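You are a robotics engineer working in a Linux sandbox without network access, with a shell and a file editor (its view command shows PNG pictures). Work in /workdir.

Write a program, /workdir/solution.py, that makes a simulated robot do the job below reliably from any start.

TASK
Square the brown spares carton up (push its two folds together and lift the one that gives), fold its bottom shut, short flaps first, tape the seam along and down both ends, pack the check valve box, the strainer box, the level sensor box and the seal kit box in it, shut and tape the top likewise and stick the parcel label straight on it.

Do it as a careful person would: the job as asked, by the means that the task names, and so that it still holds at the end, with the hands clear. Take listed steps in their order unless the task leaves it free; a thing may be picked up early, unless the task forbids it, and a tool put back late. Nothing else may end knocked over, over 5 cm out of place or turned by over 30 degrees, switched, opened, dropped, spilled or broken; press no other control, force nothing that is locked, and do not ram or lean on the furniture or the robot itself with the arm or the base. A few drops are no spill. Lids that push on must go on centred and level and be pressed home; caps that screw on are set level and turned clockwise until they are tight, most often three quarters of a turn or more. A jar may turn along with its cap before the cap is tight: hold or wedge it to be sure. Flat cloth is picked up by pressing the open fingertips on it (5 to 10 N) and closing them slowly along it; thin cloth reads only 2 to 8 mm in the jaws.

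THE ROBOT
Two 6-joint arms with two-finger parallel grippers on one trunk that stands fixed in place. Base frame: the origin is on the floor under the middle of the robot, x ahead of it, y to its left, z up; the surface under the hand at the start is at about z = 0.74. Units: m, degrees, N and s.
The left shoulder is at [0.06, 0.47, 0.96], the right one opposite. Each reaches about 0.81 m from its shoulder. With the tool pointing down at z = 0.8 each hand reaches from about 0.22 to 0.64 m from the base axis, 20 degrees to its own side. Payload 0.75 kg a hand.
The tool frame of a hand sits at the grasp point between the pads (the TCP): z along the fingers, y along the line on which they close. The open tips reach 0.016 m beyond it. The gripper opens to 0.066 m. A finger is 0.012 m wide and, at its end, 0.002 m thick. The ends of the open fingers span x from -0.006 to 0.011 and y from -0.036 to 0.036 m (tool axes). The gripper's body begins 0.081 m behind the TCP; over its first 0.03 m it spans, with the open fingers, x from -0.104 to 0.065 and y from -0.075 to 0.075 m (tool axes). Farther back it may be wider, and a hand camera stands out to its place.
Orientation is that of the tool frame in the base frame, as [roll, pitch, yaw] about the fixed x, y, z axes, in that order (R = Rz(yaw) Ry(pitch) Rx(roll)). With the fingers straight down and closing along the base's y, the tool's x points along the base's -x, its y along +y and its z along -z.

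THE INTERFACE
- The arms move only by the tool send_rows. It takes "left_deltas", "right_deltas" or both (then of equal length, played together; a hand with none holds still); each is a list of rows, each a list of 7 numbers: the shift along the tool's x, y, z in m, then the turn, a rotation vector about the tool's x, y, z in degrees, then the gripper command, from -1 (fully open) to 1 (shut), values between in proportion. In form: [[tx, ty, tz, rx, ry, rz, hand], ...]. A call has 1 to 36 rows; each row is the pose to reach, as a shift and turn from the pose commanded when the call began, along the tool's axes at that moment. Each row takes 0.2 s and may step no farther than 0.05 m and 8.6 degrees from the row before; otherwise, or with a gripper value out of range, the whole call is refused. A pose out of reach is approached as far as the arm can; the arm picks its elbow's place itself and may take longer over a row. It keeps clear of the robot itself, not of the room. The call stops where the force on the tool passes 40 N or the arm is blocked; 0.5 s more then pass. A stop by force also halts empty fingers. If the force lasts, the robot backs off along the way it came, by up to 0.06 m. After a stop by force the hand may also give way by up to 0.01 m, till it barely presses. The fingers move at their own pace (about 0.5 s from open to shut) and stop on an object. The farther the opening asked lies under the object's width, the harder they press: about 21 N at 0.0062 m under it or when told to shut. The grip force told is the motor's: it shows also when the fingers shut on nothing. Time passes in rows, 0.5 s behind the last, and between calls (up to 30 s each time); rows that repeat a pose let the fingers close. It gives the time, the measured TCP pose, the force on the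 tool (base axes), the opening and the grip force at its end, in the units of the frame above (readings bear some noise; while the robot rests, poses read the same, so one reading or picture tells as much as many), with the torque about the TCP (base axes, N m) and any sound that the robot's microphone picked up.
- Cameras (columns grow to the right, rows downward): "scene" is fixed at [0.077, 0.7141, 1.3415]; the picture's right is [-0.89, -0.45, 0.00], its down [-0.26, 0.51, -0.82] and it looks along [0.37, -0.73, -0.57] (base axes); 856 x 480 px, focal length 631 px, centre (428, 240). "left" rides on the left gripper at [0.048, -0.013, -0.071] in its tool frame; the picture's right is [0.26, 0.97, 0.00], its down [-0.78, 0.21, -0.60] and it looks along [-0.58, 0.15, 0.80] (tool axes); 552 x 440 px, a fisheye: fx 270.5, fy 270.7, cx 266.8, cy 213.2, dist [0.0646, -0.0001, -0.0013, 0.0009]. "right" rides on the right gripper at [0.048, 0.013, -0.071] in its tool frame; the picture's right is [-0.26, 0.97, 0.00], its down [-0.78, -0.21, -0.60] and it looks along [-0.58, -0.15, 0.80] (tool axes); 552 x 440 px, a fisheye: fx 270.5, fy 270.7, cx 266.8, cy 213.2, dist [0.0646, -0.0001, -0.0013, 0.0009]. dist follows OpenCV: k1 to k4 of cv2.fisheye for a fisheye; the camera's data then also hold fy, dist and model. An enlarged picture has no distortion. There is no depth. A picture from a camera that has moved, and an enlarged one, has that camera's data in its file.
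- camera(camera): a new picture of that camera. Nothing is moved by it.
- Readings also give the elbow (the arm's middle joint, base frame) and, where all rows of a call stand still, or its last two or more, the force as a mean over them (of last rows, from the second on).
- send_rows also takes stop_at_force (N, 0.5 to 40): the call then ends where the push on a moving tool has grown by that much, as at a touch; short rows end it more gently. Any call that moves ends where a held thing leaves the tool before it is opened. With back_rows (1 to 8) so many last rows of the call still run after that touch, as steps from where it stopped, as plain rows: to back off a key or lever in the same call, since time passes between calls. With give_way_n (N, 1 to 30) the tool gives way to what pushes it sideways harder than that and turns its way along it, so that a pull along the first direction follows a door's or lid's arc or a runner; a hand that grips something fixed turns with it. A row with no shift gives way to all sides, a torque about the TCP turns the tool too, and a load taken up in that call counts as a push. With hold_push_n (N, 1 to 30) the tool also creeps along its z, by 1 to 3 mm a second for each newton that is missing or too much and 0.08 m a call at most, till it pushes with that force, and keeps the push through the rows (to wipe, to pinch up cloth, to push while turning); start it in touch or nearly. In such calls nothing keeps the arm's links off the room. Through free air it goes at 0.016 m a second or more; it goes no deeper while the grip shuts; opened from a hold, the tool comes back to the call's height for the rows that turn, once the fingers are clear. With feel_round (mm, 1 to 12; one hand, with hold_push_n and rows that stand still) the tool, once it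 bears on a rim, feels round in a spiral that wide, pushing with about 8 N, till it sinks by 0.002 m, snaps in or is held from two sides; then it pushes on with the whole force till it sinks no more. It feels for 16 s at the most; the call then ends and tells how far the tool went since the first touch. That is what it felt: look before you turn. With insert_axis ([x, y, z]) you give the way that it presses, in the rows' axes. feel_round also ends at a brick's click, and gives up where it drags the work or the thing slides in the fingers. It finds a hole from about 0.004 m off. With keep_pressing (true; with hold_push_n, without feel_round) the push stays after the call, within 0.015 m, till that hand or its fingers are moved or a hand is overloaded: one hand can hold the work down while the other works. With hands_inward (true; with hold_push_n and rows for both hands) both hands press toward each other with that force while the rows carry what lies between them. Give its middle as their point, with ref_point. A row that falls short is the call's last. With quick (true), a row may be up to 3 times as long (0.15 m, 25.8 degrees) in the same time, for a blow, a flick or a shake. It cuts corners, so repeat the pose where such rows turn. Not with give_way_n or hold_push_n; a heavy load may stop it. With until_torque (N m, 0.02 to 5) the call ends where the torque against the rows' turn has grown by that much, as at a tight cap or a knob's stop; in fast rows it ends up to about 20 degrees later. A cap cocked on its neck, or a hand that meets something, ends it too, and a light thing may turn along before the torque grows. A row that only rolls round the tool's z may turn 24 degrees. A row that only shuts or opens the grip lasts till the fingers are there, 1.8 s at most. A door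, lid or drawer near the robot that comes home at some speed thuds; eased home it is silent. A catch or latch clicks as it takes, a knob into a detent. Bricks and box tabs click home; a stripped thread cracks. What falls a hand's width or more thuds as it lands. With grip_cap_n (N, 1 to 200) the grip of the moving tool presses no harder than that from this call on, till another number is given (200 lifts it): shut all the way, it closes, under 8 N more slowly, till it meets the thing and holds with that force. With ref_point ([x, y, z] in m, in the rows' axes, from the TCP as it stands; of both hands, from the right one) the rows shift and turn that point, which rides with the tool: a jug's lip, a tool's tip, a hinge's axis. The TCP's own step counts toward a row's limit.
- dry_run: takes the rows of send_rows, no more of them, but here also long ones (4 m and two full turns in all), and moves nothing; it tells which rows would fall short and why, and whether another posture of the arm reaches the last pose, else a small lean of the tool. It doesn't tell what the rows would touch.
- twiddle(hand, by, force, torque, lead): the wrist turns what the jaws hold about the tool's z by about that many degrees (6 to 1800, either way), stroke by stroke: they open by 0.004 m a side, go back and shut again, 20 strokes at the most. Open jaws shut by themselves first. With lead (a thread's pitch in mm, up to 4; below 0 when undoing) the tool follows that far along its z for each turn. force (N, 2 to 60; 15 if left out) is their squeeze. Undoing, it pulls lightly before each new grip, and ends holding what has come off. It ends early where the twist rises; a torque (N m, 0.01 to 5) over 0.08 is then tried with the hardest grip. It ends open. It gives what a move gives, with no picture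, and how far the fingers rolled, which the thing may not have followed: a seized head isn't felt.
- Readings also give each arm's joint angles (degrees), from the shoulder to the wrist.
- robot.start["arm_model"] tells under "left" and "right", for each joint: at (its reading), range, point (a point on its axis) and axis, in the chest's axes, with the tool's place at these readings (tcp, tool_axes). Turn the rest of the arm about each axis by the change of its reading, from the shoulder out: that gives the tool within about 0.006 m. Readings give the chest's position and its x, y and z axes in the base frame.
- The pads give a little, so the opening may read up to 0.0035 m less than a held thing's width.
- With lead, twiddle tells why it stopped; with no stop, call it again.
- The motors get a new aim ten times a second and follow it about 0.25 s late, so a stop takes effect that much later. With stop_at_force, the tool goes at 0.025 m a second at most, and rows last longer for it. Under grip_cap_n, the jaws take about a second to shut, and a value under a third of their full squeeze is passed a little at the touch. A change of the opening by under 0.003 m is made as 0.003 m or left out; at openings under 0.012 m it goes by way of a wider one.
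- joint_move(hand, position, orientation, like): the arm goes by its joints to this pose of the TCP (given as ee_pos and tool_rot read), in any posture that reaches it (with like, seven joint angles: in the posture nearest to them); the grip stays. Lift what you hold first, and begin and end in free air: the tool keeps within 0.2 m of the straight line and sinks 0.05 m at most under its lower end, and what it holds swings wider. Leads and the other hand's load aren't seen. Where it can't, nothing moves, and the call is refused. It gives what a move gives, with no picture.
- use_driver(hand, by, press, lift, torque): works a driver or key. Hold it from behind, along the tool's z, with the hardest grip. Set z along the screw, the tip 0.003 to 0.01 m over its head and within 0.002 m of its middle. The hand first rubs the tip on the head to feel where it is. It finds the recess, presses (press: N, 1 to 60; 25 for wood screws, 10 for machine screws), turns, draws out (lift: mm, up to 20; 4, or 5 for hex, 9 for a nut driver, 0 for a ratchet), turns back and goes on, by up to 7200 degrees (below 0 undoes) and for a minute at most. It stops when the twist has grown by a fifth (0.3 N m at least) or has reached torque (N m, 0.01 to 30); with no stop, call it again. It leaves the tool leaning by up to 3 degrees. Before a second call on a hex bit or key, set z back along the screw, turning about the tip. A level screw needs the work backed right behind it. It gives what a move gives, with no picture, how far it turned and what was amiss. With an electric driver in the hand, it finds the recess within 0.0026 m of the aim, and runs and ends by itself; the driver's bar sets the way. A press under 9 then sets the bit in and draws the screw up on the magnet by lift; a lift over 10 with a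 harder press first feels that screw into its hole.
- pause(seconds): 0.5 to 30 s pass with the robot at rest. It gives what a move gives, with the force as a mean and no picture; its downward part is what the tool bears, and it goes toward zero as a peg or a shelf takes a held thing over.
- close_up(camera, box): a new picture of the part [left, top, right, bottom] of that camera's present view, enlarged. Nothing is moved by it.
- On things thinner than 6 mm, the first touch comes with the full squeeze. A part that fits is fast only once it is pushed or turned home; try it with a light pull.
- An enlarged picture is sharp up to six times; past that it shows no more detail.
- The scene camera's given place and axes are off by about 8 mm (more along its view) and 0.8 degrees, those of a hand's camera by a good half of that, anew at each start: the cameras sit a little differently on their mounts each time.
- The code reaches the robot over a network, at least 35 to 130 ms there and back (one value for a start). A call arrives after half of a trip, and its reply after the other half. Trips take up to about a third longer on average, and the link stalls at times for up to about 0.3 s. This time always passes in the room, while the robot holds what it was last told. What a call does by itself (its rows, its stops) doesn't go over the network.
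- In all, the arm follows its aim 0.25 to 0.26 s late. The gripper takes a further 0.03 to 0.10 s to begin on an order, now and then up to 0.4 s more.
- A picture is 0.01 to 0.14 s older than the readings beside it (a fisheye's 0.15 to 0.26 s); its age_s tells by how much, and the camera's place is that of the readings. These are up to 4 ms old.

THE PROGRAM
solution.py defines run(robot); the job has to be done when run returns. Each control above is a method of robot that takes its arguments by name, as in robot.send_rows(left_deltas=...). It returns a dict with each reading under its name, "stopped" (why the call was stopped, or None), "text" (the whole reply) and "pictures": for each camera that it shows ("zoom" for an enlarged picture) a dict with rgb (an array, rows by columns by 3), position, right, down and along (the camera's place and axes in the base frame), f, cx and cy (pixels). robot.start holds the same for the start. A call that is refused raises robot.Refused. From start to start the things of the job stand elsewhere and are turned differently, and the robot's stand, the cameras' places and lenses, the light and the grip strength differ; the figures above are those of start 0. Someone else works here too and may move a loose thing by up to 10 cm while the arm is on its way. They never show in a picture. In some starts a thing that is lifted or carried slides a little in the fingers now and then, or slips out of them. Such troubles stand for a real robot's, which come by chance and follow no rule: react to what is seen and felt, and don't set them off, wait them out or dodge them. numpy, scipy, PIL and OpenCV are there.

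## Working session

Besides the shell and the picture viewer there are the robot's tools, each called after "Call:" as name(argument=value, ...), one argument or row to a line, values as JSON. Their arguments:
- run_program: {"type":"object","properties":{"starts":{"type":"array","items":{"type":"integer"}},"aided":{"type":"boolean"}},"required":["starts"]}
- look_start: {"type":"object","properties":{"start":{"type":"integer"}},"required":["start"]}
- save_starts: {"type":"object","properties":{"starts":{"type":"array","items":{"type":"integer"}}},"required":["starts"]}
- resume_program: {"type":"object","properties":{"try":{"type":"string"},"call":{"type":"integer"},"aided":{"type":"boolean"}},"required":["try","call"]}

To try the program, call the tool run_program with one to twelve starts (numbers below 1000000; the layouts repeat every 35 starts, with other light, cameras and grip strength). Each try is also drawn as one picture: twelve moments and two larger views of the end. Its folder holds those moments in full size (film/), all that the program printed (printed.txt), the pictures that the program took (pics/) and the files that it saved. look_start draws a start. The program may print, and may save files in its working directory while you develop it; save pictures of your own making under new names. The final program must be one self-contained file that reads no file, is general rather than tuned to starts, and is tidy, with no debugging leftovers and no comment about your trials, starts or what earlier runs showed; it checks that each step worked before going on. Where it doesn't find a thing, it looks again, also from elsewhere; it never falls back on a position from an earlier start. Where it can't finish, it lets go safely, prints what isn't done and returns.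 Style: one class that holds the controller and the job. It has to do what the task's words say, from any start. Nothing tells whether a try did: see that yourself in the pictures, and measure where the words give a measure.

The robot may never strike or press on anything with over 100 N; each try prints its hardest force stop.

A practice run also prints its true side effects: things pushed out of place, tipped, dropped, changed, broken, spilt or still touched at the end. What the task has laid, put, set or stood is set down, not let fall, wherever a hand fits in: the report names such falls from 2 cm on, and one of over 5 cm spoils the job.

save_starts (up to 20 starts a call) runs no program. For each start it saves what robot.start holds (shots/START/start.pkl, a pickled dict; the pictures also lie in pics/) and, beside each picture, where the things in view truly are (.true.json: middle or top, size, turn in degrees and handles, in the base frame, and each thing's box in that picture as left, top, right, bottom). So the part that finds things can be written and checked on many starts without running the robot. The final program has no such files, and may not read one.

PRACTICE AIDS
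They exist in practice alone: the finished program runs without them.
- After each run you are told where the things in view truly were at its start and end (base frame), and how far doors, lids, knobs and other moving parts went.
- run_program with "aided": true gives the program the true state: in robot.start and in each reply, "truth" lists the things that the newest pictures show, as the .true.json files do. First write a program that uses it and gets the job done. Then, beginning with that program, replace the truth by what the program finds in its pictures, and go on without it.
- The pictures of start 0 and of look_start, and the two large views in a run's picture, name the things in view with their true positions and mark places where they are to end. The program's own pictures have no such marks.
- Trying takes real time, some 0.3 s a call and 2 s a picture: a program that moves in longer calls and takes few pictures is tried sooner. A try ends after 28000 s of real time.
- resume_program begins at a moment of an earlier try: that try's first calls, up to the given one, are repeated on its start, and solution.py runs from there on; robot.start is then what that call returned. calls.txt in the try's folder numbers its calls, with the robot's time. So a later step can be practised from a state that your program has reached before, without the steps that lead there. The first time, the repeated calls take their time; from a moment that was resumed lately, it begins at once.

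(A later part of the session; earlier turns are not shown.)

```bash
cd /workdir; cat src/35_find.py src/45_plan.py src/70_job.py
```

```text
    def sighting(self, hand, target, distance, axes):
        """The tool pose from which the hand's camera sees a point over the fingertips."""
        return tool_at(target, axes, self.mount[hand][:3, 3] + unit((-0.36, 0, 0.93)) * distance)

    def look_at(self, hand, target, distance, toward=None, tilts=(10, 25, 40)):
        toward = heading(SHOULDER[hand] - target) if toward is None else toward
        views = [(far, tilt, swing) for far in (1, 1.25) for tilt in tilts for swing in (0, -25, 25)]
        ways = [[self.sighting(hand, target, distance * far, leaning(tilt, toward + swing, "under"))]
                for far, tilt, swing in views]
        costs = [far + abs(tilt - tilts[0]) / 60 + abs(swing) / 80 for far, tilt, swing in views]
        self.approach(hand, *ways, gap=JAW, costs=costs, without=())
        return self.look(hand)

    def overview(self, hands):
        """Pictures of the table from high up."""
        views = []
        for hand in hands:
            for x in (0.3, 0.49):
                self.approach(hand, [pose((x, 0.28 * SIDE[hand] - 0.08, 1.08), leaning(0, 180, "under"))], gap=JAW)
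                views.append(self.look(hand))
        return views

    def varied_views(self, hand, target, count=6):
        """Pictures of a point from postures that differ as much as can be."""
        tools = [self.sighting(hand, target, distance, leaning(tilt, toward) @ rz(roll))
                 for tilt, distance in ((10, 0.36), (25, 0.25), (35, 0.45), (45, 0.33), (60, 0.27), (60, 0.45))
                 for toward in range(0, 360, 30) for roll in range(0, 360, 60)]
        options = np.array([q for tool in tools if tool[0, 3] > 0.22 for q, in postures(hand, [tool])
                            if abs(q[3]) < 110 and q[0] > -5 and q[2] < 135 and strain(q[None]) < 0.1
                            and self.room(hand, q).min() > 0.02])
        chosen, weights, views = [self.goal[hand]], vec(1, 2, 2, 0.5, 1, 0.4), []
        for _ in range(count):
            chosen.append(options[cdist(options * weights, chosen * weights).min(1).argmax()])
        del chosen[0]
        while chosen:
            self.travel(hand, chosen.pop(np.abs(chosen - self.goal[hand]).max(1).argmin()))
            views.append(self.look(hand))
        return views

    # ---- finding things

    @property
    def carton(self):
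        return self.things["carton"]

    def note(self, name, frame, form=None):
        """Notes where a thing is, and the room that it takes. A form is a shape followed by its values."""
        self.things[name], self.forms[name] = frame, form or self.forms[name]
        corners = np.vstack([carry(own, CORNERS * half) for own, half, _ in built(self.forms[name])])
        self.blocks[name] = [block(frame @ own, low, high)
                             for own, low, high in BULK.get(name, [(pose(), corners.min(0), corners.max(0))])]

    def expect_carton(self, frame, form, mishaps=()):
        """Notes how the carton should be after a step, and the other forms that it may have taken."""
        self.note("carton", frame, form)
        self.mishaps["carton"] = list(mishaps)

    def judge(self, name, guess, form, views):
        """Fits a thing to the pictures from a guess (x, y, yaw). Gives how well they agree, its frame and its form."""
        (shape, *values), (_, height, step) = form, MODELS[name]

        def parts(x, y, yaw, rise, *values):
            return placed(on_table(x, y, yaw, height + rise), shape(*values))

        nearest = min(np.linalg.norm(view["pose"][:3, 3] - on_table(*guess, height)[:3, 3]) for view in views)
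        reaches = [reach for reach in (24, 12, 6) if reach < 6 or reach * nearest < 400 * step] + [4, 3]
        values, met, _ = fit(parts, (*guess, 0, *values), (step, step, 8, 0.003, *FORM_LEEWAY.get(shape, ())), views, reaches)
        return (met * cover(skin(parts(*values), step / 2), pose(), views)[0],
                on_table(*values[:3], height + values[3]), (shape, *values[4:]))

    def recognise(self, name, views, anywhere=False, least=None):
        """Searches pictures for a thing, near its last place or anywhere. Notes it and tells if it was found."""
        (_, height, step), last = MODELS[name], self.things.get(name)
        area, yaws = grid((0.2, -0.85), (0.9, 0.65), step), np.arange(0, 360, 15.0)
        if last is not None and not anywhere:
            area = area[np.linalg.norm(area[:, :2] - last[:2, 3], axis=1) < 0.13]
        if name in ("carton", "leaflet"):
            yaws = np.arange(-45, 46, 7.5) + (90 * (name == "carton") if last is None else yaw_of(last))
        others, level = self.obstacles((name, *BOXES, "gun", "table", "unknown")), area + UP * (TABLE + 0.005)
        area = area[(distances([self.tabletop], level)[0] < 0) & (distances(others, level).min(0) > 0.008)]
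        best = (0, None, None)
        for searching in (True,) if last is None else (False, True):
            for form in dict.fromkeys([self.forms[name], *self.mishaps[name]]):
                if best[0] < 1.6 * LEAST_MATCH[name]:
                    guesses = search(built(form), height, views, area, yaws, step) if searching else [place_of(last)]
                    best = max([best, *(self.judge(name, guess, form, views) for guess in guesses)], key=lambda one: one[0])
        found = best[0] > (least or LEAST_MATCH[name])
        if found:
            self.note(name, *best[1:])
        return found

    def inspect(self, name, *hands):
        """Finds a thing from places that show it well. If it is gone, looks closely at what is most like it."""
        for distance, lost in ((1, name not in self.things), (1.4, False), (1, True)):
            if lost and not self.recognise(name, self.overview(hands), anywhere=True, least=0.06):
                break
            corners = np.vstack([carry(inv(frame), CORNERS * half) for frame, half in self.blocks[name]])
            radius = np.linalg.norm(corners - corners.mean(0), axis=1).max()
            views = [self.look_at(hand, corners.mean(0), distance * (0.17 + radius)) for hand in hands]
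            if self.recognise(name, views):
                return views
        raise Trouble(f"the {name} is nowhere to be seen")

    def confirm(self, name, hand):
        """A last look at a thing from close by."""
        expected, seen = self.things[name], self.recognise(name, [self.look(hand)])
        if apart(expected, self.things[name]) > 0.015 or not (seen or self.tries):
            raise Trouble(f"the {name} is no longer where it was")

    def close_in(self, name, hands, approach):
        """Approaches a thing and looks at it again, till it is found where it was expected."""
        for _ in range(4):
            expected, result = self.things[name], approach()
            seen = self.recognise(name, [self.look(hand) for hand in hands])
            if not seen:
                self.inspect(name, *hands)
            if apart(expected, self.things[name]) < 0.025:
                return result if seen else approach()
        raise Trouble(f"the {name} does not stay in its place")

    def outline_table(self, views):
        cells = grid((0.1, -1), (1.1, 0.8), 0.008) + UP * TABLE
        green = np.array([likeness(tints_at(view, project(view, cells[None]))[0], 0) for view in views])
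        cells = cells[np.nansum(green, 0) > 0.5 * np.isfinite(green).sum(0) + 0.3]
        middle, size, yaw = cv2.minAreaRect(np.float32(cells[:, :2]))
        self.tabletop = block(on_table(*middle, yaw), (*-vec(*size) / 2, -1), (*vec(*size) / 2, 1))

    def survey(self):
        """Calibrates both arms on the flat carton, and finds the table's outline and all that lies on it."""
        self.blocks["unknown"] = [block(pose(), (0, -1, 0), (1, 1, TABLE + 0.08)), block(pose(), (0.62, -1, 0), (1, 1, 1.05))]
        for _ in range(3):
            views = self.overview(SIDE)
            self.calibrate(views)
            self.outline_table(views)
            if not self.recognise("carton", views, anywhere=True, least=0.2):
                continue
            for hand in SIDE:
                self.park(OTHER[hand])
                views += self.varied_views(hand, carry(self.carton, (-0.075, 0, 0)))
            self.note("carton", self.calibrate(views, place_of(self.carton)))
            if self.judge("carton", place_of(self.carton), (flat_shape,), views)[0] > 0.65:
                break
        else:
            raise Trouble("the flat carton is not seen well enough to calibrate the arms")
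        self.park("right")
        self.outline_table(views)
        for name in list(MODELS)[1:]:
            if not (self.recognise(name, views[:4], True) or self.recognise(name, views, True)):
                self.inspect(name, "left" if name in (*BOXES, "label") else "right")
        del self.blocks["unknown"]
    # ---- where to work

    def clearance(self, frame, points, names):
        return distances([one for name in names for one in self.blocks[name]], carry(frame, points)).min()

    def inside(self, points):
        """How far points are from the table's edges."""
        return -distances([self.tabletop], points).max()

    def plan_places(self):
        """Chooses where the carton is squared, where it is folded and packed, and where it is taped."""
        fixed, start = ("label", "leaflet", "gun"), self.carton
        edge = 0.4 - self.inside(vec(0.4, -0.2, TABLE)[None])
        sheet, upright = outline(-0.26, 0.11, 0.125, 0.01), outline(-0.115, 0.115, 0.09)
        squaring = np.vstack([
            sweep("left", [chisel("left", x, z) for x, z in ((0.11, 0), (0.135, 0), (0.16, 0.1), (0.27, 0.15))]),
            sweep("right", [chisel("right", x, 0) for x in (-0.25, -0.285)]),
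            *(outline(0, 0.11 + 1.1 * z, 0.125, z) for z in (0.03, 0.055, 0.08))])
        turning = np.vstack([sweep(hand, [pose((0, -0.035, 0.1)) @ spindle(hand, out, 90) for out in (END, 0.15)])
                             for hand in SIDE])
        at_first = min(0.012, self.clearance(start, sheet, fixed))

        def lack(have, need, scale=0.01):
            return (max(0, need - have) / scale) ** 2

        def from_left(frame, point=(0, 0, 0)):
            return np.linalg.norm(carry(frame, point)[:2] - SHOULDER["left"][:2])

        def flat_cost(frame):
            cost = lack(self.clearance(frame, sheet, fixed), 0.02) + lack(self.clearance(frame, squaring, fixed), 0.02)
            cost += lack(0.61, from_left(frame, (0.11, 0, 0)))
            cost += lack(carry(frame, [(0.11, 0.048, 0), (-0.26, 0.048, 0)])[:, 0].min(), edge + 0.03)
            cost += lack(self.clearance(blend(start, frame, 0.5), sheet, fixed), at_first, 0.005)
            return cost + (np.linalg.norm(frame[:2, 3] - (0.38, -0.1)) / 0.1) ** 2 + ((yaw_of(frame) - 92) / 15) ** 2

        def bench_cost(frame):
            cost = lack(self.clearance(frame, upright, fixed), 0.02) + lack(self.clearance(frame, turning, fixed), 0.02)
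            cost += lack(0.605, from_left(frame)) + lack(frame[0, 3], edge + 0.07)
            cost += lack(0.565, stretch("right", frame @ flap_grip("right", SHUT["top"], -42, 0.08, 70)))
            return cost + (np.linalg.norm(frame[:2, 3] - (0.37, -0.06)) / 0.1) ** 2 + ((yaw_of(frame) - 100) / 10) ** 2

        places = [on_table(x, y, yaw) for x in np.arange(0.3, 0.47, 0.015) for y in np.arange(-0.2, 0.04, 0.015)
                  for yaw in (78, 86, 93, 100, 107)]
        self.flat_place, self.bench = min(places, key=flat_cost), min(places, key=bench_cost)
        if flat_cost(start) < flat_cost(self.flat_place) + 0.5:
            self.flat_place = start
        out = np.clip(edge + 0.11, 0.385, 0.41)
        self.tape_places = {"bottom": on_table(out, -0.187, 125), "top": on_table(out, -0.22, 130)}

    def work_area(self):
        """What has to be free of boxes for the carton and the hands."""
        areas = [(blend(self.carton, self.flat_place, share), (-0.26, -0.13), (0.13, 0.13)) for share in (0.3, 0.6)]
        areas += [(self.flat_place, (-0.26, -0.13), (0.18, 0.13)), (self.flat_place, (0, -0.05), (0.27, 0.05)),
                  (self.bench, (-0.13, -0.125), (0.15, 0.125)), (self.bench, (0, -0.05), (0.24, 0.05)),
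                  (self.tape_places["bottom"], (-0.15, -0.11), (0.15, 0.1))]
        return [block(frame, (*low, -1), (*high, 1)) for frame, low, high in areas]

    def free_spot(self, name):
        """A place for a box that is off the work area, clear of other things and easy to reach."""
        size = self.size(name)
        others = self.obstacles((name, "table", "stand"))
        area, ring = self.work_area(), outline(-size[0] / 2, size[0] / 2, size[1] / 2)
        fingers = outline(-0.02, 0.02, size[1] / 2 + 0.02)

        def cost(frame):
            points = carry(frame, ring)
            margins = (distances(area, points).min() - 0.01, distances(others, points).min() - 0.03,
                       distances(others, carry(frame, fingers)).min() - 0.025,
                       self.inside(points) - 0.03)
            away = np.linalg.norm(frame[:2, 3] - SHOULDER["left"][:2])
            return (np.minimum(margins, 0) ** 2).sum() / 0.01 ** 2 + ((away - 0.46) / 0.1) ** 2

        spots = [on_table(x, y, heading(SHOULDER["left"][:2] - (x, y)) + 25)
                 for x in np.arange(0.26, 0.63, 0.02) for y in np.arange(0.06, 0.6, 0.02)]
        return min(spots, key=cost)


    # ---- the job

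    def side_up(self):
        shape, *values = self.forms["carton"]
        return min(SHUT, key=lambda side: abs(SHUT[side] - values[0])) if shape is standing_shape else None

    def flaps(self, side):
        """How far the near, the far and the short flaps of a side were last seen to be folded in."""
        if self.side_up() != side:
            raise Trouble(f"the carton does not stand with its {side} up")
        return self.forms["carton"][3:]

    def open_tube(self):
        if self.forms["carton"][0] is flat_shape:
            self.plan_places()
            self.clear_boxes()
            if apart(self.carton, self.flat_place) > 0.01:
                self.slide_flat(self.flat_place)
        self.square_up()

    def is_square(self):
        self.inspect("carton", *SIDE)
        return self.forms["carton"][0] is tube_shape and self.forms["carton"][1] > 76

    def stand_tube_up(self):
        if self.tries and not self.is_square():
            self.open_tube()
            if not self.is_square():
                raise Trouble("the carton does not stay square")
        self.stand_up("bottom")

    def stands(self, side):
        self.inspect("carton", *SIDE)
        return self.side_up() == side

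    def shorts_are_in(self, side):
        self.inspect("carton", *SIDE)
        return self.flaps(side)[2] > 76

    def shut_and_tape(self, side):
        longs = self.flaps(side)[:2]
        if self.tries:
            self.retrieve_gun()
        if self.tries and max(longs) < 30:
            self.fold_short_flaps(side)
        if min(longs) < 80:
            self.fold_long_flaps(side, self.tape_places[side])
        else:
            self.straddle_seam(side)
            self.press_seam(side)
        self.inspect("carton", "right")
        if min(self.flaps(side)[:2]) < 80:
            raise Trouble("the long flaps are not held down")
        self.take_gun()
        self.tape_seam(side)
        self.put_gun()

    def is_wide_open(self):
        self.inspect("carton", *SIDE)
        return max(self.flaps("top")[:2]) < -28

    def pack_boxes(self):
        self.park("right")
        for name in BOXES:
            if name in self.things:
                self.pack(name)

    def is_packed(self):
        """Looks for the boxes in the carton, and on the table for any that may not be there."""
        views = self.inspect("carton", *SIDE)
        doubtful = [name for name in BOXES if name in self.things or not self.in_carton(name, views)]
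        around = self.overview(SIDE) if doubtful else []
        for name in doubtful:
            if not self.recognise(name, around, anywhere=True) and self.in_carton(name, views):
                self.things.pop(name, None)
                self.blocks.pop(name, None)
        return not self.things.keys() & BOXES

    def steps(self):
        """What each step is for, how it is done and how it is checked."""

        def closing(side):
            return [(f"fold the {side}'s short flaps", partial(self.fold_short_flaps, side), partial(self.shorts_are_in, side)),
                    (f"shut and tape the {side}", partial(self.shut_and_tape, side), partial(self.is_taped, side))]

        return [("find the things", self.survey, lambda: "unknown" not in self.blocks),
                ("square the carton up", self.open_tube, self.is_square),
                ("stand it bottom up", self.stand_tube_up, partial(self.stands, "bottom")),
                *closing("bottom"),
                ("put the tape gun aside", self.retrieve_gun, self.gun_is_back),
                ("lay the carton on its side", self.lay_down, partial(self.stands, None)),
                ("stand it upright", partial(self.stand_up, "top"), partial(self.stands, "top")),
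                ("open it wide", self.splay_long_flaps, self.is_wide_open),
                ("pack the boxes", self.pack_boxes, self.is_packed),
                *closing("top"),
                ("stick the label on", self.stick_label, self.is_labelled),
                ("put the tape gun back", self.retrieve_gun, self.gun_is_back)]

    def let_go(self):
        """After a trouble: takes the hands clear, and sets down what they still hold."""
        for hand in ("right", "left"):
            name = self.holding[hand]
            if name in MODELS and self.opening(hand) < 0.008:
                self.note(name, on_table(*place_of(self.where(hand) @ inv(self.held[hand])), MODELS[name][1]))
                self.unload(hand)
                self.may_have_toppled(name)
            with suppress(Trouble, self.robot.Refused):
                if not self.holding[hand] and self.gap[hand] < 0.01:
                    self.jaws(**{hand: min(JAW, self.opening(hand) + 0.012)})
                self.withdraw(hand)
        for hand, put in (("right", self.put_gun), ("left", self.put_box)):
            with suppress(Trouble, self.robot.Refused):
                if self.holding[hand] in MODELS:
                    put()

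    def attempt(self, step, check):
        """Does a step till it is seen to have worked, and tells whether it did."""
        for self.tries in range(TRIES):
            for action in (step, check):
                try:
                    if action() and action is check:
                        return True
                except (Trouble, self.robot.Refused) as trouble:
                    print(f"Trouble: {trouble}.")
                    self.let_go()
        return False

    def work(self):
        steps = self.steps()
        while steps and self.attempt(*steps[0][1:]):
            del steps[0]
        if steps:
            self.let_go()
        for hand in SIDE:
            with suppress(Trouble, self.robot.Refused):
                self.park(hand)
        print("Not done: " + ", ".join(step[0] for step in steps) + "." if steps else "All steps are done.")
```

```bash
cd /workdir; cat src/00_geom.py; cat dev/devtail.py dev/z1.py dev/z3.py
```

```text
"""Erects, tapes, packs and labels a carton with two soft arms."""
from contextlib import suppress
from functools import lru_cache, partial

import cv2
import numpy as np
from scipy.ndimage import gaussian_filter1d
from scipy.spatial.distance import cdist
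from scipy.spatial.transform import Rotation

TABLE = 0.74
PLATE = 0.84
UP = np.array([0.0, 0.0, 1.0])
SIDE = {"left": 1, "right": -1}
SHOULDER = {hand: np.array([0.06, 0.47 * s, 0.96]) for hand, s in SIDE.items()}
OWN_END = {"left": 0, "right": 180}
OTHER = {"left": "right", "right": "left"}
LOW = np.array([-125.0, -104, 2, -175, -105, -175])
HIGH = np.array([135.0, 70, 153, 175, 126, 175])
GIVE = np.array([0.6, 0.21, 0.25, 0.6, 0.5, 0.6])
JAW = 0.066
TIP = 0.016

# What calibration finds for an arm, and how far off that may be: joint offsets (degrees), the joints' flex
# under weight (degrees per N m), and the camera's shift (mm) and turn (degrees) on its mount.
ERRORS = np.array([0, 0, 0, 0, 0, 0, 0, 0.03, 0, 0.1, 0.2, 0, 0, 0, 0, 0, 0, 0])
LEEWAY = np.array([1.2, 0.8, 0.8, 2.5, 2, 2.5, 0.01, 0.08, 0.1, 0.3, 0.4, 0.1, 3, 3, 5, 0.5, 0.5, 0.5])

# The carton. Its frame lies on the table under its middle, x along the seam toward the left hand.
LONG, WIDE, WALL, FLAP = 0.22, 0.15, 0.096, 0.075
END, HALF_TUBE = 0.113, 0.1235
SHUT = {"bottom": 0.174, "top": 0.1}
AXLE = (0.025, 0.125)

# The tape gun as it lies: x along the handle toward the roller, z up.
ROLLER, ROLLER_RADIUS = np.array([0.1415, -0.0505, 0]), 0.012
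GUN_HEIGHT, GUN_MASS = 0.029, 0.45
GUN_OUTLINE = np.array([(x, y, z) for z in (-0.027, 0.025) for x, y in (
    (-0.154, -0.017), (-0.016, 0.01), (0, 0.047), (0.037, 0.063), (0.09, 0.03), (0.154, -0.05), (0.135, -0.063))])

# The boxes in packing order, and where each goes in the carton.
BOXES = {"check valve": (0.07, 0.045, 0.035), "strainer": (0.06, 0.04, 0.04),
         "level sensor": (0.08, 0.04, 0.03), "seal kit": (0.055, 0.045, 0.028)}
SLOTS = {"check valve": (0.007, -0.029), "strainer": (0.015, 0.031),
         "level sensor": (-0.061, 0.032), "seal kit": (-0.066, -0.03)}
LABEL, LABEL_HEIGHT, LABEL_SPOT = (0.076, 0.114), 0.075, (0.004, -0.024)
TRIES = 6


class Trouble(Exception):
    """A step could not be done."""


# ---------------------------------------------------------------- geometry

def vec(*values):
    return np.array(values, float)


def unit(v):
    v = np.asarray(v, float)
    return v / np.linalg.norm(v, axis=-1, keepdims=True)


def sin(degrees):
    return np.sin(np.radians(degrees))


def cos(degrees):
    return np.cos(np.radians(degrees))


def heading(v):
    return np.degrees(np.arctan2(v[1], v[0]))


def wrap(degrees, period=360):
    return (degrees + period / 2) % period - period / 2


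def rx(degrees):
    c, s = cos(degrees), sin(degrees)
    return np.array([[1, 0, 0], [0, c, -s], [0, s, c]])


def ry(degrees):
    c, s = cos(degrees), sin(degrees)
    return np.array([[c, 0, s], [0, 1, 0], [-s, 0, c]])


def rz(degrees):
    c, s = cos(degrees), sin(degrees)
    return np.array([[c, -s, 0], [s, c, 0], [0, 0, 1]])


def turn(rotvec):
    return cv2.Rodrigues(np.radians(np.asarray(rotvec, float)))[0]


def turn_of(matrix):
    return Rotation.from_matrix(matrix[:3, :3]).as_rotvec(degrees=True)


def pose(position=(0, 0, 0), matrix=None):
    frame = np.eye(4)
    frame[:3, 3] = position
    if matrix is not None:
        frame[:3, :3] = matrix
    return frame


def inv(frame):
    return pose(-frame[:3, :3].T @ frame[:3, 3], frame[:3, :3].T)


def carry(frame, points):
    return np.asarray(points, float) @ frame[:3, :3].T + frame[:3, 3]


def shifted(frame, by):
    return pose(frame[:3, 3] + np.asarray(by, float), frame[:3, :3])


def blend(a, b, share):
    return pose(a[:3, 3] + (b[:3, 3] - a[:3, 3]) * share,
                a[:3, :3] @ turn(turn_of(inv(a) @ b) * share))


def aim(z, x=None, y=None):
    """Axes with the given z, and with x or y as near to the given one as can be."""
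    z = unit(z)
    x = unit(np.cross(y, z)) if x is None else unit(x - z * (np.asarray(x) @ z))
    return np.column_stack([x, np.cross(z, x), z])


def tool_at(place, matrix, point=(0, 0, 0)):
    """The tool pose that brings a point of the tool to a place."""
    return pose(np.asarray(place, float) - matrix @ np.asarray(point, float), matrix)


def on_table(x, y, yaw, height=0.0):
    return pose((x, y, TABLE + height), rz(yaw))


def yaw_of(frame):
    return heading(frame[:3, 0])


def place_of(frame):
    return *frame[:2, 3], yaw_of(frame)


def apart(a, b):
    """How far a thing's rim has moved between two of its frames."""
    return np.linalg.norm(a[:2, 3] - b[:2, 3]) + abs(wrap(yaw_of(a) - yaw_of(b))) / 1000


def block(frame, low, high):
    """An obstacle that spans from low to high in a frame."""
    low, high = np.asarray(low, float), np.asarray(high, float)
    return inv(frame @ pose((low + high) / 2)), (high - low) / 2


def distances(blocks, points):
    """How far each point lies outside each block (below 0: inside)."""
    frames, halves = np.array([b[0] for b in blocks]), np.array([b[1] for b in blocks])
    out = np.abs(points @ frames[:, :3, :3].transpose(0, 2, 1) + frames[:, None, :3, 3]) - halves[:, None]
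    return np.linalg.norm(np.maximum(out, 0), axis=2) + np.minimum(out.max(2), 0)


def outline(first, last, half, z=0.02):
    """Points round a rectangle that runs from first to last along x."""
    xs, ys = [np.linspace(a, b, 2 + int((b - a) / 0.025)) for a, b in ((first, last), (-half, half))]
    return np.array([(x, y, z) for x in xs for y in (-half, half)] + [(x, y, z) for x in (first, last) for y in ys])


def leaning(tilt, toward, camera="across"):
    """Tool axes that point down and lean back toward a heading, with the hand's camera across, under or over."""
    back = vec(cos(toward), sin(toward), 0)
    front = {"across": np.cross(UP, back), "under": back - UP, "over": UP - back}[camera]
    return aim(-back * sin(tilt) - UP * cos(tilt), front)


def spread(ways, step, twist):
    """Closely spaced poses along ways of equal length, the same number for each."""
    poses = [[] for _ in ways]
    for leg in range(len(ways[0]) - 1):
        moves = [inv(way[leg]) @ way[leg + 1] for way in ways]
        count = max(max(np.linalg.norm(m[:3, 3]) / step, np.linalg.norm(turn_of(m)) / twist) for m in moves)
        count = max(1, int(np.ceil(count - 1e-6)))
        for way, some in zip(ways, poses):
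            some += [blend(way[leg], way[leg + 1], (i + 1) / count) for i in range(count)]
    return poses


def nudge(values):
    """A small pose from a shift in mm and a turn in degrees."""
    return pose(np.asarray(values[:3]) / 1000, turn(values[3:6]))


ROLLS = (pose(), pose(matrix=rz(180)))
CORNERS = np.array([(x, y, z) for x in (-1, 1) for y in (-1, 1) for z in (-1, 1)])


# -------------------------------------------------------------- kinematics

def links(hand, q):
    """Tool pose, joint axes and joint places at the joint angles q."""
    s = SIDE[hand]
    waist = rz(-s * q[0])
    upper = waist @ ry(q[1])
    fore = upper @ ry(q[2])
    rolled = fore @ rz(-s * q[3])
    bent = rolled @ ry(q[4])
    shoulder = SHOULDER[hand]
    elbow = shoulder + upper @ vec(0.06, 0, 0.3)
    wrist = elbow + 0.3 * fore[:, 2]
    tool = pose(wrist + 0.2 * bent[:, 2], bent @ rz(-s * q[5]))
    axes = [-s * UP, waist[:, 1], waist[:, 1], -s * fore[:, 2], rolled[:, 1], -s * bent[:, 2]]
    return tool, np.array(axes), np.array([shoulder, shoulder, elbow, wrist, wrist, wrist])


def forward(hand, q):
    return links(hand, q)[0]


def stretch(hand, tool):
    """How far the wrist is from the shoulder."""
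    return np.linalg.norm(tool[:3, 3] - 0.2 * tool[:3, 2] - SHOULDER[hand])


def inverse(hand, tool, near=None, margin=3.0):
    """Joint angles for a tool pose (the wrist posture nearest to near), or None."""
    s = SIDE[hand]
    w = tool[:3, 3] - 0.2 * tool[:3, 2] - SHOULDER[hand]
    out, far, upper = np.hypot(w[0], w[1]), np.linalg.norm(w), np.hypot(0.06, 0.3)
    if not 0.1 < far < 0.602:
        return None
    lean = np.degrees(np.arctan2(out, w[2]) - np.arccos((far ** 2 + upper ** 2 - 0.09) / (2 * far * upper)))
    q1, q2 = -s * heading(w), lean - heading((0.3, 0.06))
    q3 = heading((w[2] - upper * cos(lean), out - upper * sin(lean))) % 360 - q2
    m = (rz(-s * q1) @ ry(q2 + q3)).T @ tool[:3, :3]
    q4, q6 = -s * heading(m[:2, 2]), -s * heading((-m[2, 0], m[2, 1]))
    q5 = np.degrees(np.arccos(np.clip(m[2, 2], -1, 1)))
    both = [vec(q1, q2, q3, wrap(q4), q5, wrap(q6)), vec(q1, q2, q3, wrap(q4 + 180), -q5, wrap(q6 + 180))]
    if near is None:
        q = min(both, key=lambda q: abs(q[3]))
    else:
        q = min(both, key=lambda q: np.abs(q - near)[3:5].sum())
    return q if (q > LOW + margin).all() and (q < HIGH - margin).all() else None


def trace(hand, q, poses):
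    """The joint path from q through closely spaced poses, or None."""
    path = [q]
    for tool in poses:
        path.append(inverse(hand, tool, path[-1], 1.5))
        if path[-1] is None or np.abs(path[-1] - path[-2]).max() > 60:
            return None
    return path[1:]


def postures(hand, way):
    """The joint paths along a way, one for each wrist posture that can follow it."""
    q = inverse(hand, way[0], None, -360)
    if q is None:
        return []
    paths = []
    for first in (q, vec(*q[:3], wrap(q[3] + 180), -q[4], wrap(q[5] + 180))):
        path = trace(hand, first, way[:1] + spread([way], 0.03, 10)[0])
        if path and np.abs(path)[:, 4].min() < 12:
            path = trace(hand, first, way[:1] + spread([way], 0.006, 2)[0])
        paths += [np.array(path)] if path else []
    return paths


def strain(path):
    """How near a joint path comes to limits, to a straight elbow or to a straight wrist (0: not near)."""
    limit = np.minimum(path - LOW, HIGH - path).min()
    return (max(0, 12 - limit) / 6) ** 2 + (max(0, 60 - path[:, 2].min()) / 12) ** 2 + (
        max(0, 20 - np.abs(path[:, 4]).min()) / 10) ** 2


def weight_torques(hand, q, load=None):
    """Torque of the arm's own weight, and of a load (mass, place in the tool), on each joint."""
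    tool, axes, places = links(hand, q)
    shoulder, elbow, wrist = places[1:4]
    masses = [(1, 0.80, shoulder + 0.65 * (elbow - shoulder)), (2, 0.32, elbow + 0.35 * (wrist - elbow)),
              (3, 0.41, elbow + 0.85 * (wrist - elbow)), (4, 0.12, carry(tool, (0, 0, -0.15))),
              (5, 0.55, carry(tool, (-0.015, 0, -0.1)))]
    if load is not None:
        masses.append((5, load[0], carry(tool, load[1])))
    torques = np.zeros(6)
    for last, mass, place in masses:
        lever = place - places[:last + 1]
        torques[:last + 1] += 9.81 * mass * (axes[:last + 1, 1] * lever[:, 0] - axes[:last + 1, 0] * lever[:, 1])
    return torques


def push_torques(hand, q, force, point=(0, 0, 0)):
    """The joint torques with which a point of the tool exerts a force."""
    tool, axes, places = links(hand, q)
    return (axes * np.cross(carry(tool, point) - places, force)).sum(1)


@lru_cache(maxsize=None)
def hand_points(opening=JAW):
    """Outermost points of the gripper in the tool frame."""
    points = []
    for s in (-1, 1):
        points += [(x, s * (opening / 2 + 0.002), 0.016) for x in (-0.006, 0.008)]
        points += [(x, s * (opening / 2 + y), -0.058) for x in (-0.031, 0.028) for y in (0.006, 0.028)]
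        points += [(x, s * (opening / 2 + y), -0.02) for x in (-0.018, 0.018) for y in (0.003, 0.014)]
        points += [(x, s * y, z) for x in (-0.025, 0.025) for y, z in ((0.075, -0.078), (0.075, -0.105), (0.045, -0.078))]
        points += [(x, s * 0.025, z) for x in (0.04, 0.072) for z in (-0.066, -0.095)]
        points += [(x, s * 0.022, z) for x in (-0.115, -0.06) for z in (-0.088, -0.135)]
        points += [(x, s * 0.035, z) for x in (-0.035, 0.035) for z in (-0.15, -0.22)]
    return np.array(points)




# ======== development only
import time,signal,pickle,builtins,base64,zlib,traceback,sys,os
np.set_printoptions(precision=4, suppress=True, linewidth=200)
_T0=time.time(); _LOG=[]; MOCK=bool(os.environ.get('MOCKRUN'))
def log(*a):
    if not _LOG: _LOG.append(open('log.txt','w'))
    builtins.print(*a,file=_LOG[0],flush=True)
def keep(name,obj): pickle.dump(obj,open(name+'.pkl','wb'))
TN={'carton':('brown spares carton',180),'label':('parcel label',-90),'gun':('blue tape gun',0),'leaflet':('carton leaflet',90),**{n:(n+' box',0) for n in BOXES}}
SPY=[]
def mm(v): return ','.join(f'{1000*x:.0f}' for x in v)
def angles(T):
    g=lambda n:(f"{T['brown spares carton '+n]['now']:.0f}" if 'brown spares carton '+n in T else '.')
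    return f"w{g('left wall') if g('left wall')!='.' else g('right wall')} "+' '.join(e[0].upper()+'/'.join(g(f'{s} {e} flap') for s in('front','back','left','right')) for e in('bottom','top'))
def true_frame(c,name,T):
    t=T.get(TN[name][0])
    if not t or name not in c.things: return None
    F=c.things[name]
    if name=='carton' and c.forms[name][0] is standing_shape:
        yaw=yaw_of(F)+wrap(t['yaw']-yaw_of(F),180); b=T.get('brown spares carton back wall'); y=rz(yaw)[:,1]
        m=(np.array(t['centre'])+b['centre'])/2 if b else np.array(t['centre'])-y*.075*np.sign((np.array(t['centre'])-F[:3,3])@y)
        return on_table(*m[:2],yaw)
    return on_table(*t['centre'][:2],t['yaw']+TN[name][1],MODELS[name][1])@pose((-.0965*(name=='leaflet'),0,0))
class Dev(CartonPacker):
    n=0; seen={}; limit=5000; T={}; scores=[]; short=0
    def call(s,name,**kw):
        if time.time()-_T0>s.limit: raise SystemExit('watchdog')
        signal.alarm(400)
        r=super().call(name,**kw); s.n+=1
        if name in('send_rows','joint_move'): s.T={}
        if name in('camera','close_up'): s.T={**s.T,**{t['name']:t for t in r.get('truth') or []}}
        for k in r:
            if 'out of reach' in k: log(' SHORT',s.n,s.at(),k[:5],str(r[k])[:90])
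        if r.get('stopped'): log(' STOP',s.n,s.at(),r['stopped'][:110])
        if r.get('heard'):
            w=str(r['heard']).replace(',',' ').split(); log(' ~',s.n,s.at(),' '.join(f'{w.count(x)}{x}' for x in dict.fromkeys(w)))
        return r
    def at(s):
        f=sys._getframe(1)
        while f.f_back and f.f_code.co_name in('call','send','follow','glide','both','roll','back_off','travel','approach','settle','jaws','anchor','bite','dab','<lambda>','close_in','line_up','follow'): f=f.f_back
        return f'{f.f_code.co_name[:8]}{f.f_lineno-f.f_code.co_firstlineno}'
    def look(s,hand):
        v=super().look(hand); v['n']=s.n; v['T']=s.T; return v
    def judge(s,*a):
        r=super().judge(*a); s.scores.append(r); return r
    def follow(s,paths,*a,**k):
        if MOCK:
            for h,p in paths.items():
                x=strain(np.array(p)); B=[s.body(h,q,s.gap[h]) for q in p[::-3]]; tag=s.at().rstrip("0123456789")
                if x>5 and tag not in('overview','varied_v'): s.seen[f'{h[0]} strain {tag}']=max(round(x),s.seen.get(f'{h[0]} strain {tag}',0))
                for n,b in s.blocks.items():
                    r=min((distances(b,P)-t).min() for P,t in B)
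                    if r<.002 and n not in('table','carton') and not(tag[:4] in('take','drag','put_') and n in(*BOXES,'gun')) and not(tag[:5] in('stick','peel_') and n=='label') and not(tag[:4] in('shut','swiv') and n=='gun'):
                        w=f'{h[0]} {n[:5]} {tag}'; s.seen[w]=min(round(1000*r),s.seen.get(w,9))
        return super().follow(paths,*a,**k)
    def bare(s):
        d={k:v for k,v in s.__dict__.items() if k not in('robot','reading','scores')}
        d['forms']=(s.forms['carton'][0].__name__,*s.forms['carton'][1:]); d['mishaps']=[(f[0].__name__,*f[1:]) for f in s.mishaps['carton']]
        return {**d,'reading':{k:v for k,v in s.reading.items() if k not in('pictures','truth','text')}}
    def recognise(s,name,views,anywhere=False,least=None):
        s.scores=[]; old=s.things.get(name); T={}
        for v in views: T.update(v['T'])
        if not MOCK: keep(f'r{s.n:04d}{name[:4]}',(s.bare(),name,[{k:x for k,x in v.items() if k not in('tints','shown')} for v in views]))
        if MOCK:
            if old is None:
                s.things[name]=pose(); s.note(name,true_frame(s,name,T))
            return True
        ok=super().recognise(name,views,anywhere,least); F=true_frame(s,name,T); o=''
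        if ok and old is not None: e=inv(old)@s.things[name]; o+=f' mv {mm(e[:2,3])},{yaw_of(e):.0f}'
        if ok and F is not None: e=inv(F)@s.things[name]; o+=f' err {mm(e[:3,3])},{wrap(yaw_of(e),180):.0f}'
        if name=='carton' and s.forms[name][1:]: o+=f" form {np.round(s.forms[name][1:][-4:][:1+3*(s.forms[name][0] is standing_shape)]).astype(int).tolist()} {angles(T)}"
        log(f" [{s.n}] {name[:5]} {sys._getframe(1).f_code.co_name[:3]} {'/'.join(f'{100*r[0]:.0f}' for r in s.scores)}{'' if ok else ' NO'}{o}")
        return ok
    def glide(s,*a,**k):
        super().glide(*a,**k)
        if SPY and not MOCK:
            tag=s.at()
            if SPY[0](tag): s.spy(tag)
    def spy(s,tag):
        p=s.scene; X=carry(inv(camera_pose(p)),s.where('right')[:3,3]-UP*.08 if tag[:4]=='swiv' else carry(s.carton,(0,0,.1))); u=X[:2]/X[2]*p['f']+(p['cx'],p['cy']); w=int(np.clip(.3*p['f']/X[2],72,400)); h=int(w*.56)
        x=int(np.clip(u[0],w,856-w)); y=int(np.clip(u[1],h,480-h)); r=s.call('close_up',camera='scene',box=[x-w,y-h,x+w,y+h]); t=s.T.get('brown spares carton')
        log(f'  <{s.n}>',tag,' '.join(f"{h[0]}e {mm((s.where(h)-s.aimed(h))[:3,3]@s.carton[:3,:3])}" for h in SIDE),t and f"C {mm(carry(inv(s.carton),t['centre']))} y{wrap(t['yaw']-yaw_of(s.carton),180):.0f} t{t['tilt']}",angles(s.T),s.roller() if tag[:4]=='tape' else s.gunlog() if tag[:4]=='swiv' else '',f"o{1000*s.opening('left'):.0f}" if tag[:4]=='stan' else '')
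    def gunlog(s):
        t=s.T.get('blue tape gun'); return t and f"GUN {mm(t['centre'])} y{t['yaw']} t{t['tilt']} tcp {mm(s.where('right')[:3,3])} o{1000*s.opening('right'):.0f}"
    def roller(s):
        t=s.T.get('blue tape gun')
        if not t or not s.load['right'] or 'handles' not in t: return ''
        G=s.where('right')@inv(s.held['right']); a=carry(G,(-.0935,-.017,0))-G[:3,3]; b=np.array(t['handles'][0])-t['centre']
        R=Rotation.align_vectors([b],[a])[0].as_matrix()@G[:3,:3]; P=np.array(t['centre'])+R@ROLLER; F=true_frame(s,'carton',s.T) if 'brown spares carton' in s.T else s.carton
        return f"ROLL true {mm(carry(inv(F),P))} thought {mm(carry(inv(s.carton)@G,ROLLER))}"
    def plan_places(s):
        super().plan_places(); log(' places',[(*F[:2,3].round(2).tolist(),round(yaw_of(F))) for F in(s.carton,s.flat_place,s.bench)],'edge',round(.4-s.inside(vec(.4,-.2,TABLE)[None]),3))
    def check_held_gun(s):
        old=s.held['right']
        if MOCK: return
        keep(f'r{s.n+1:04d}held',(s.bare(),'held',[]))
        super().check_held_gun(); t=s.T.get('blue tape gun'); o=''
        if t and 'handles' in t: G=s.where('right')@inv(s.held['right']); o=f"err c {mm(G[:3,3]-t['centre'])} h {mm(carry(G,(-.0935,-.017,0))-t['handles'][0])}"
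        log(f' [{s.n}] held',mm(s.held['right'][:3,3]),turn_of(inv(old)@s.held['right']).round(1),'roller mv',mm(carry(inv(s.held['right']),ROLLER)-carry(inv(old),ROLLER)),o)
    def tape_seen(s,views,points):
        r=super().tape_seen(views,points); MOCK or log(f' [{s.n}] tape {r:.2f}'); return r if not MOCK else 1-(sys._getframe(1).f_code.co_name=='is_upright')
    def in_carton(s,name,views):
        if MOCK: return True
        keep(f'r{s.n:04d}in',(s.bare(),name,[{k:x for k,x in v.items() if k not in('tints','shown')} for v in views]))
        r=super().in_carton(name,views); log(f' [{s.n}] in {name[:5]} {r}'); return r
    def lag(s,*h):
        r=super().lag(*h); f=sys._getframe(1).f_code.co_name
        if f!='settle' and not MOCK: log(f' lag {f[:6]} {1000*r:.0f}')
        return r*(f=='settle' or not MOCK)
    def check_hold(s):
        if MOCK: return
        log(f' hold {1000*np.linalg.norm(np.subtract(*(carry(s.where(h),(0,0,TIP)) for h in SIDE))):.0f}'); super().check_hold()
    def is_labelled(s): return MOCK or super().is_labelled()
    def let_go(s):
        e=sys.exc_info()
        if MOCK and e[1]: raise e[1]
        if e[1]: log(' TROUBLE',s.n,str(e[1])[:70],[f'{f.name[:8]}{f.lineno}' for f in traceback.extract_tb(e[2])][1:4])
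        super().let_go()
    def mark(s,name):
        if s.seen: log(' ',name,str(s.seen).replace("'",'')); s.seen.clear()
        keep('state_'+name,s.bare()); MOCK or log('==',name,'tries',s.tries+1,'call',s.n,'t',int(s.reading['time_s']),'wall',int(time.time()-_T0))
if MOCK:
    Dev.calibrate=lambda s,views,flat=None:flat and on_table(*flat); Dev.judge=lambda *a:(1,)
    Dev.outline_table=lambda s,views:setattr(s,'tabletop',block(pose(),(s.robot.edge,-.9,0),(s.robot.edge+.74,.45,2)))
def restore(c,d):
    c.__dict__.update(d); f=lambda x:(globals()[x[0]],*x[1:])
    if 'shape' in d: d={**d,'forms':(d['shape'],*d['forms']['carton']),'mishaps':[]}; c.holding={h:None for h in SIDE}; c.held=dict(c.holding); c.tries=0; c.things={n:on_table(*place_of(F)) if n in BOXES else F for n,F in c.things.items()}
    c.gun_spot=d.get('gun_spot',d['things'].get('gun') if d['gun_home'] is not None else None)
    if d['forms'][0]=='tube_shape': d={**d,'forms':(*d['forms'],HALF_TUBE)[:3],'mishaps':[]}
    c.forms={**{n:m[:1] for n,m in MODELS.items()},'carton':f(d['forms'])}; c.mishaps={**{n:[] for n in MODELS},'carton':[f(x) for x in d['mishaps']]}
def begin(robot):
    signal.alarm(400); c=Dev.__new__(Dev)
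    if STATE:
        restore(c,pickle.loads(zlib.decompress(base64.b64decode(STATE)))); c.robot=robot; c.reading={**c.reading,**robot.start}
    else:
        c.__init__(robot); c.scene={k:v for k,v in robot.start['pictures']['scene'].items() if k!='rgb'}
    return c
NAMES='survey square stand shortsb tapeb aside lay upright splay pack shortst tapet label tidy'.split()
def drive(robot,until=None,before=None):
    c=begin(robot); steps=list(zip(NAMES,c.steps()))
    try:
        for name,(_,step,check) in steps[NAMES.index(FROM)+1 if FROM else 0:]:
            if before: before(c,name)
            if not c.attempt(step,check): raise RuntimeError('gave up')
            c.mark(name)
            if name==until: return c
        for h in SIDE: c.park(h)
    except Exception as e:
        if MOCK: raise
        log('FAILED',name,repr(e),[f'{f.name}{f.lineno}' for f in traceback.extract_tb(sys.exc_info()[2])][1:]); c.mark('failed')
    return c
def run(robot): drive(robot)
SPY.append(lambda tag: tag in('square_u38','square_u44','square_u48','square_u53','square_u55','stand_up24'))
def run(robot): drive(robot)
```

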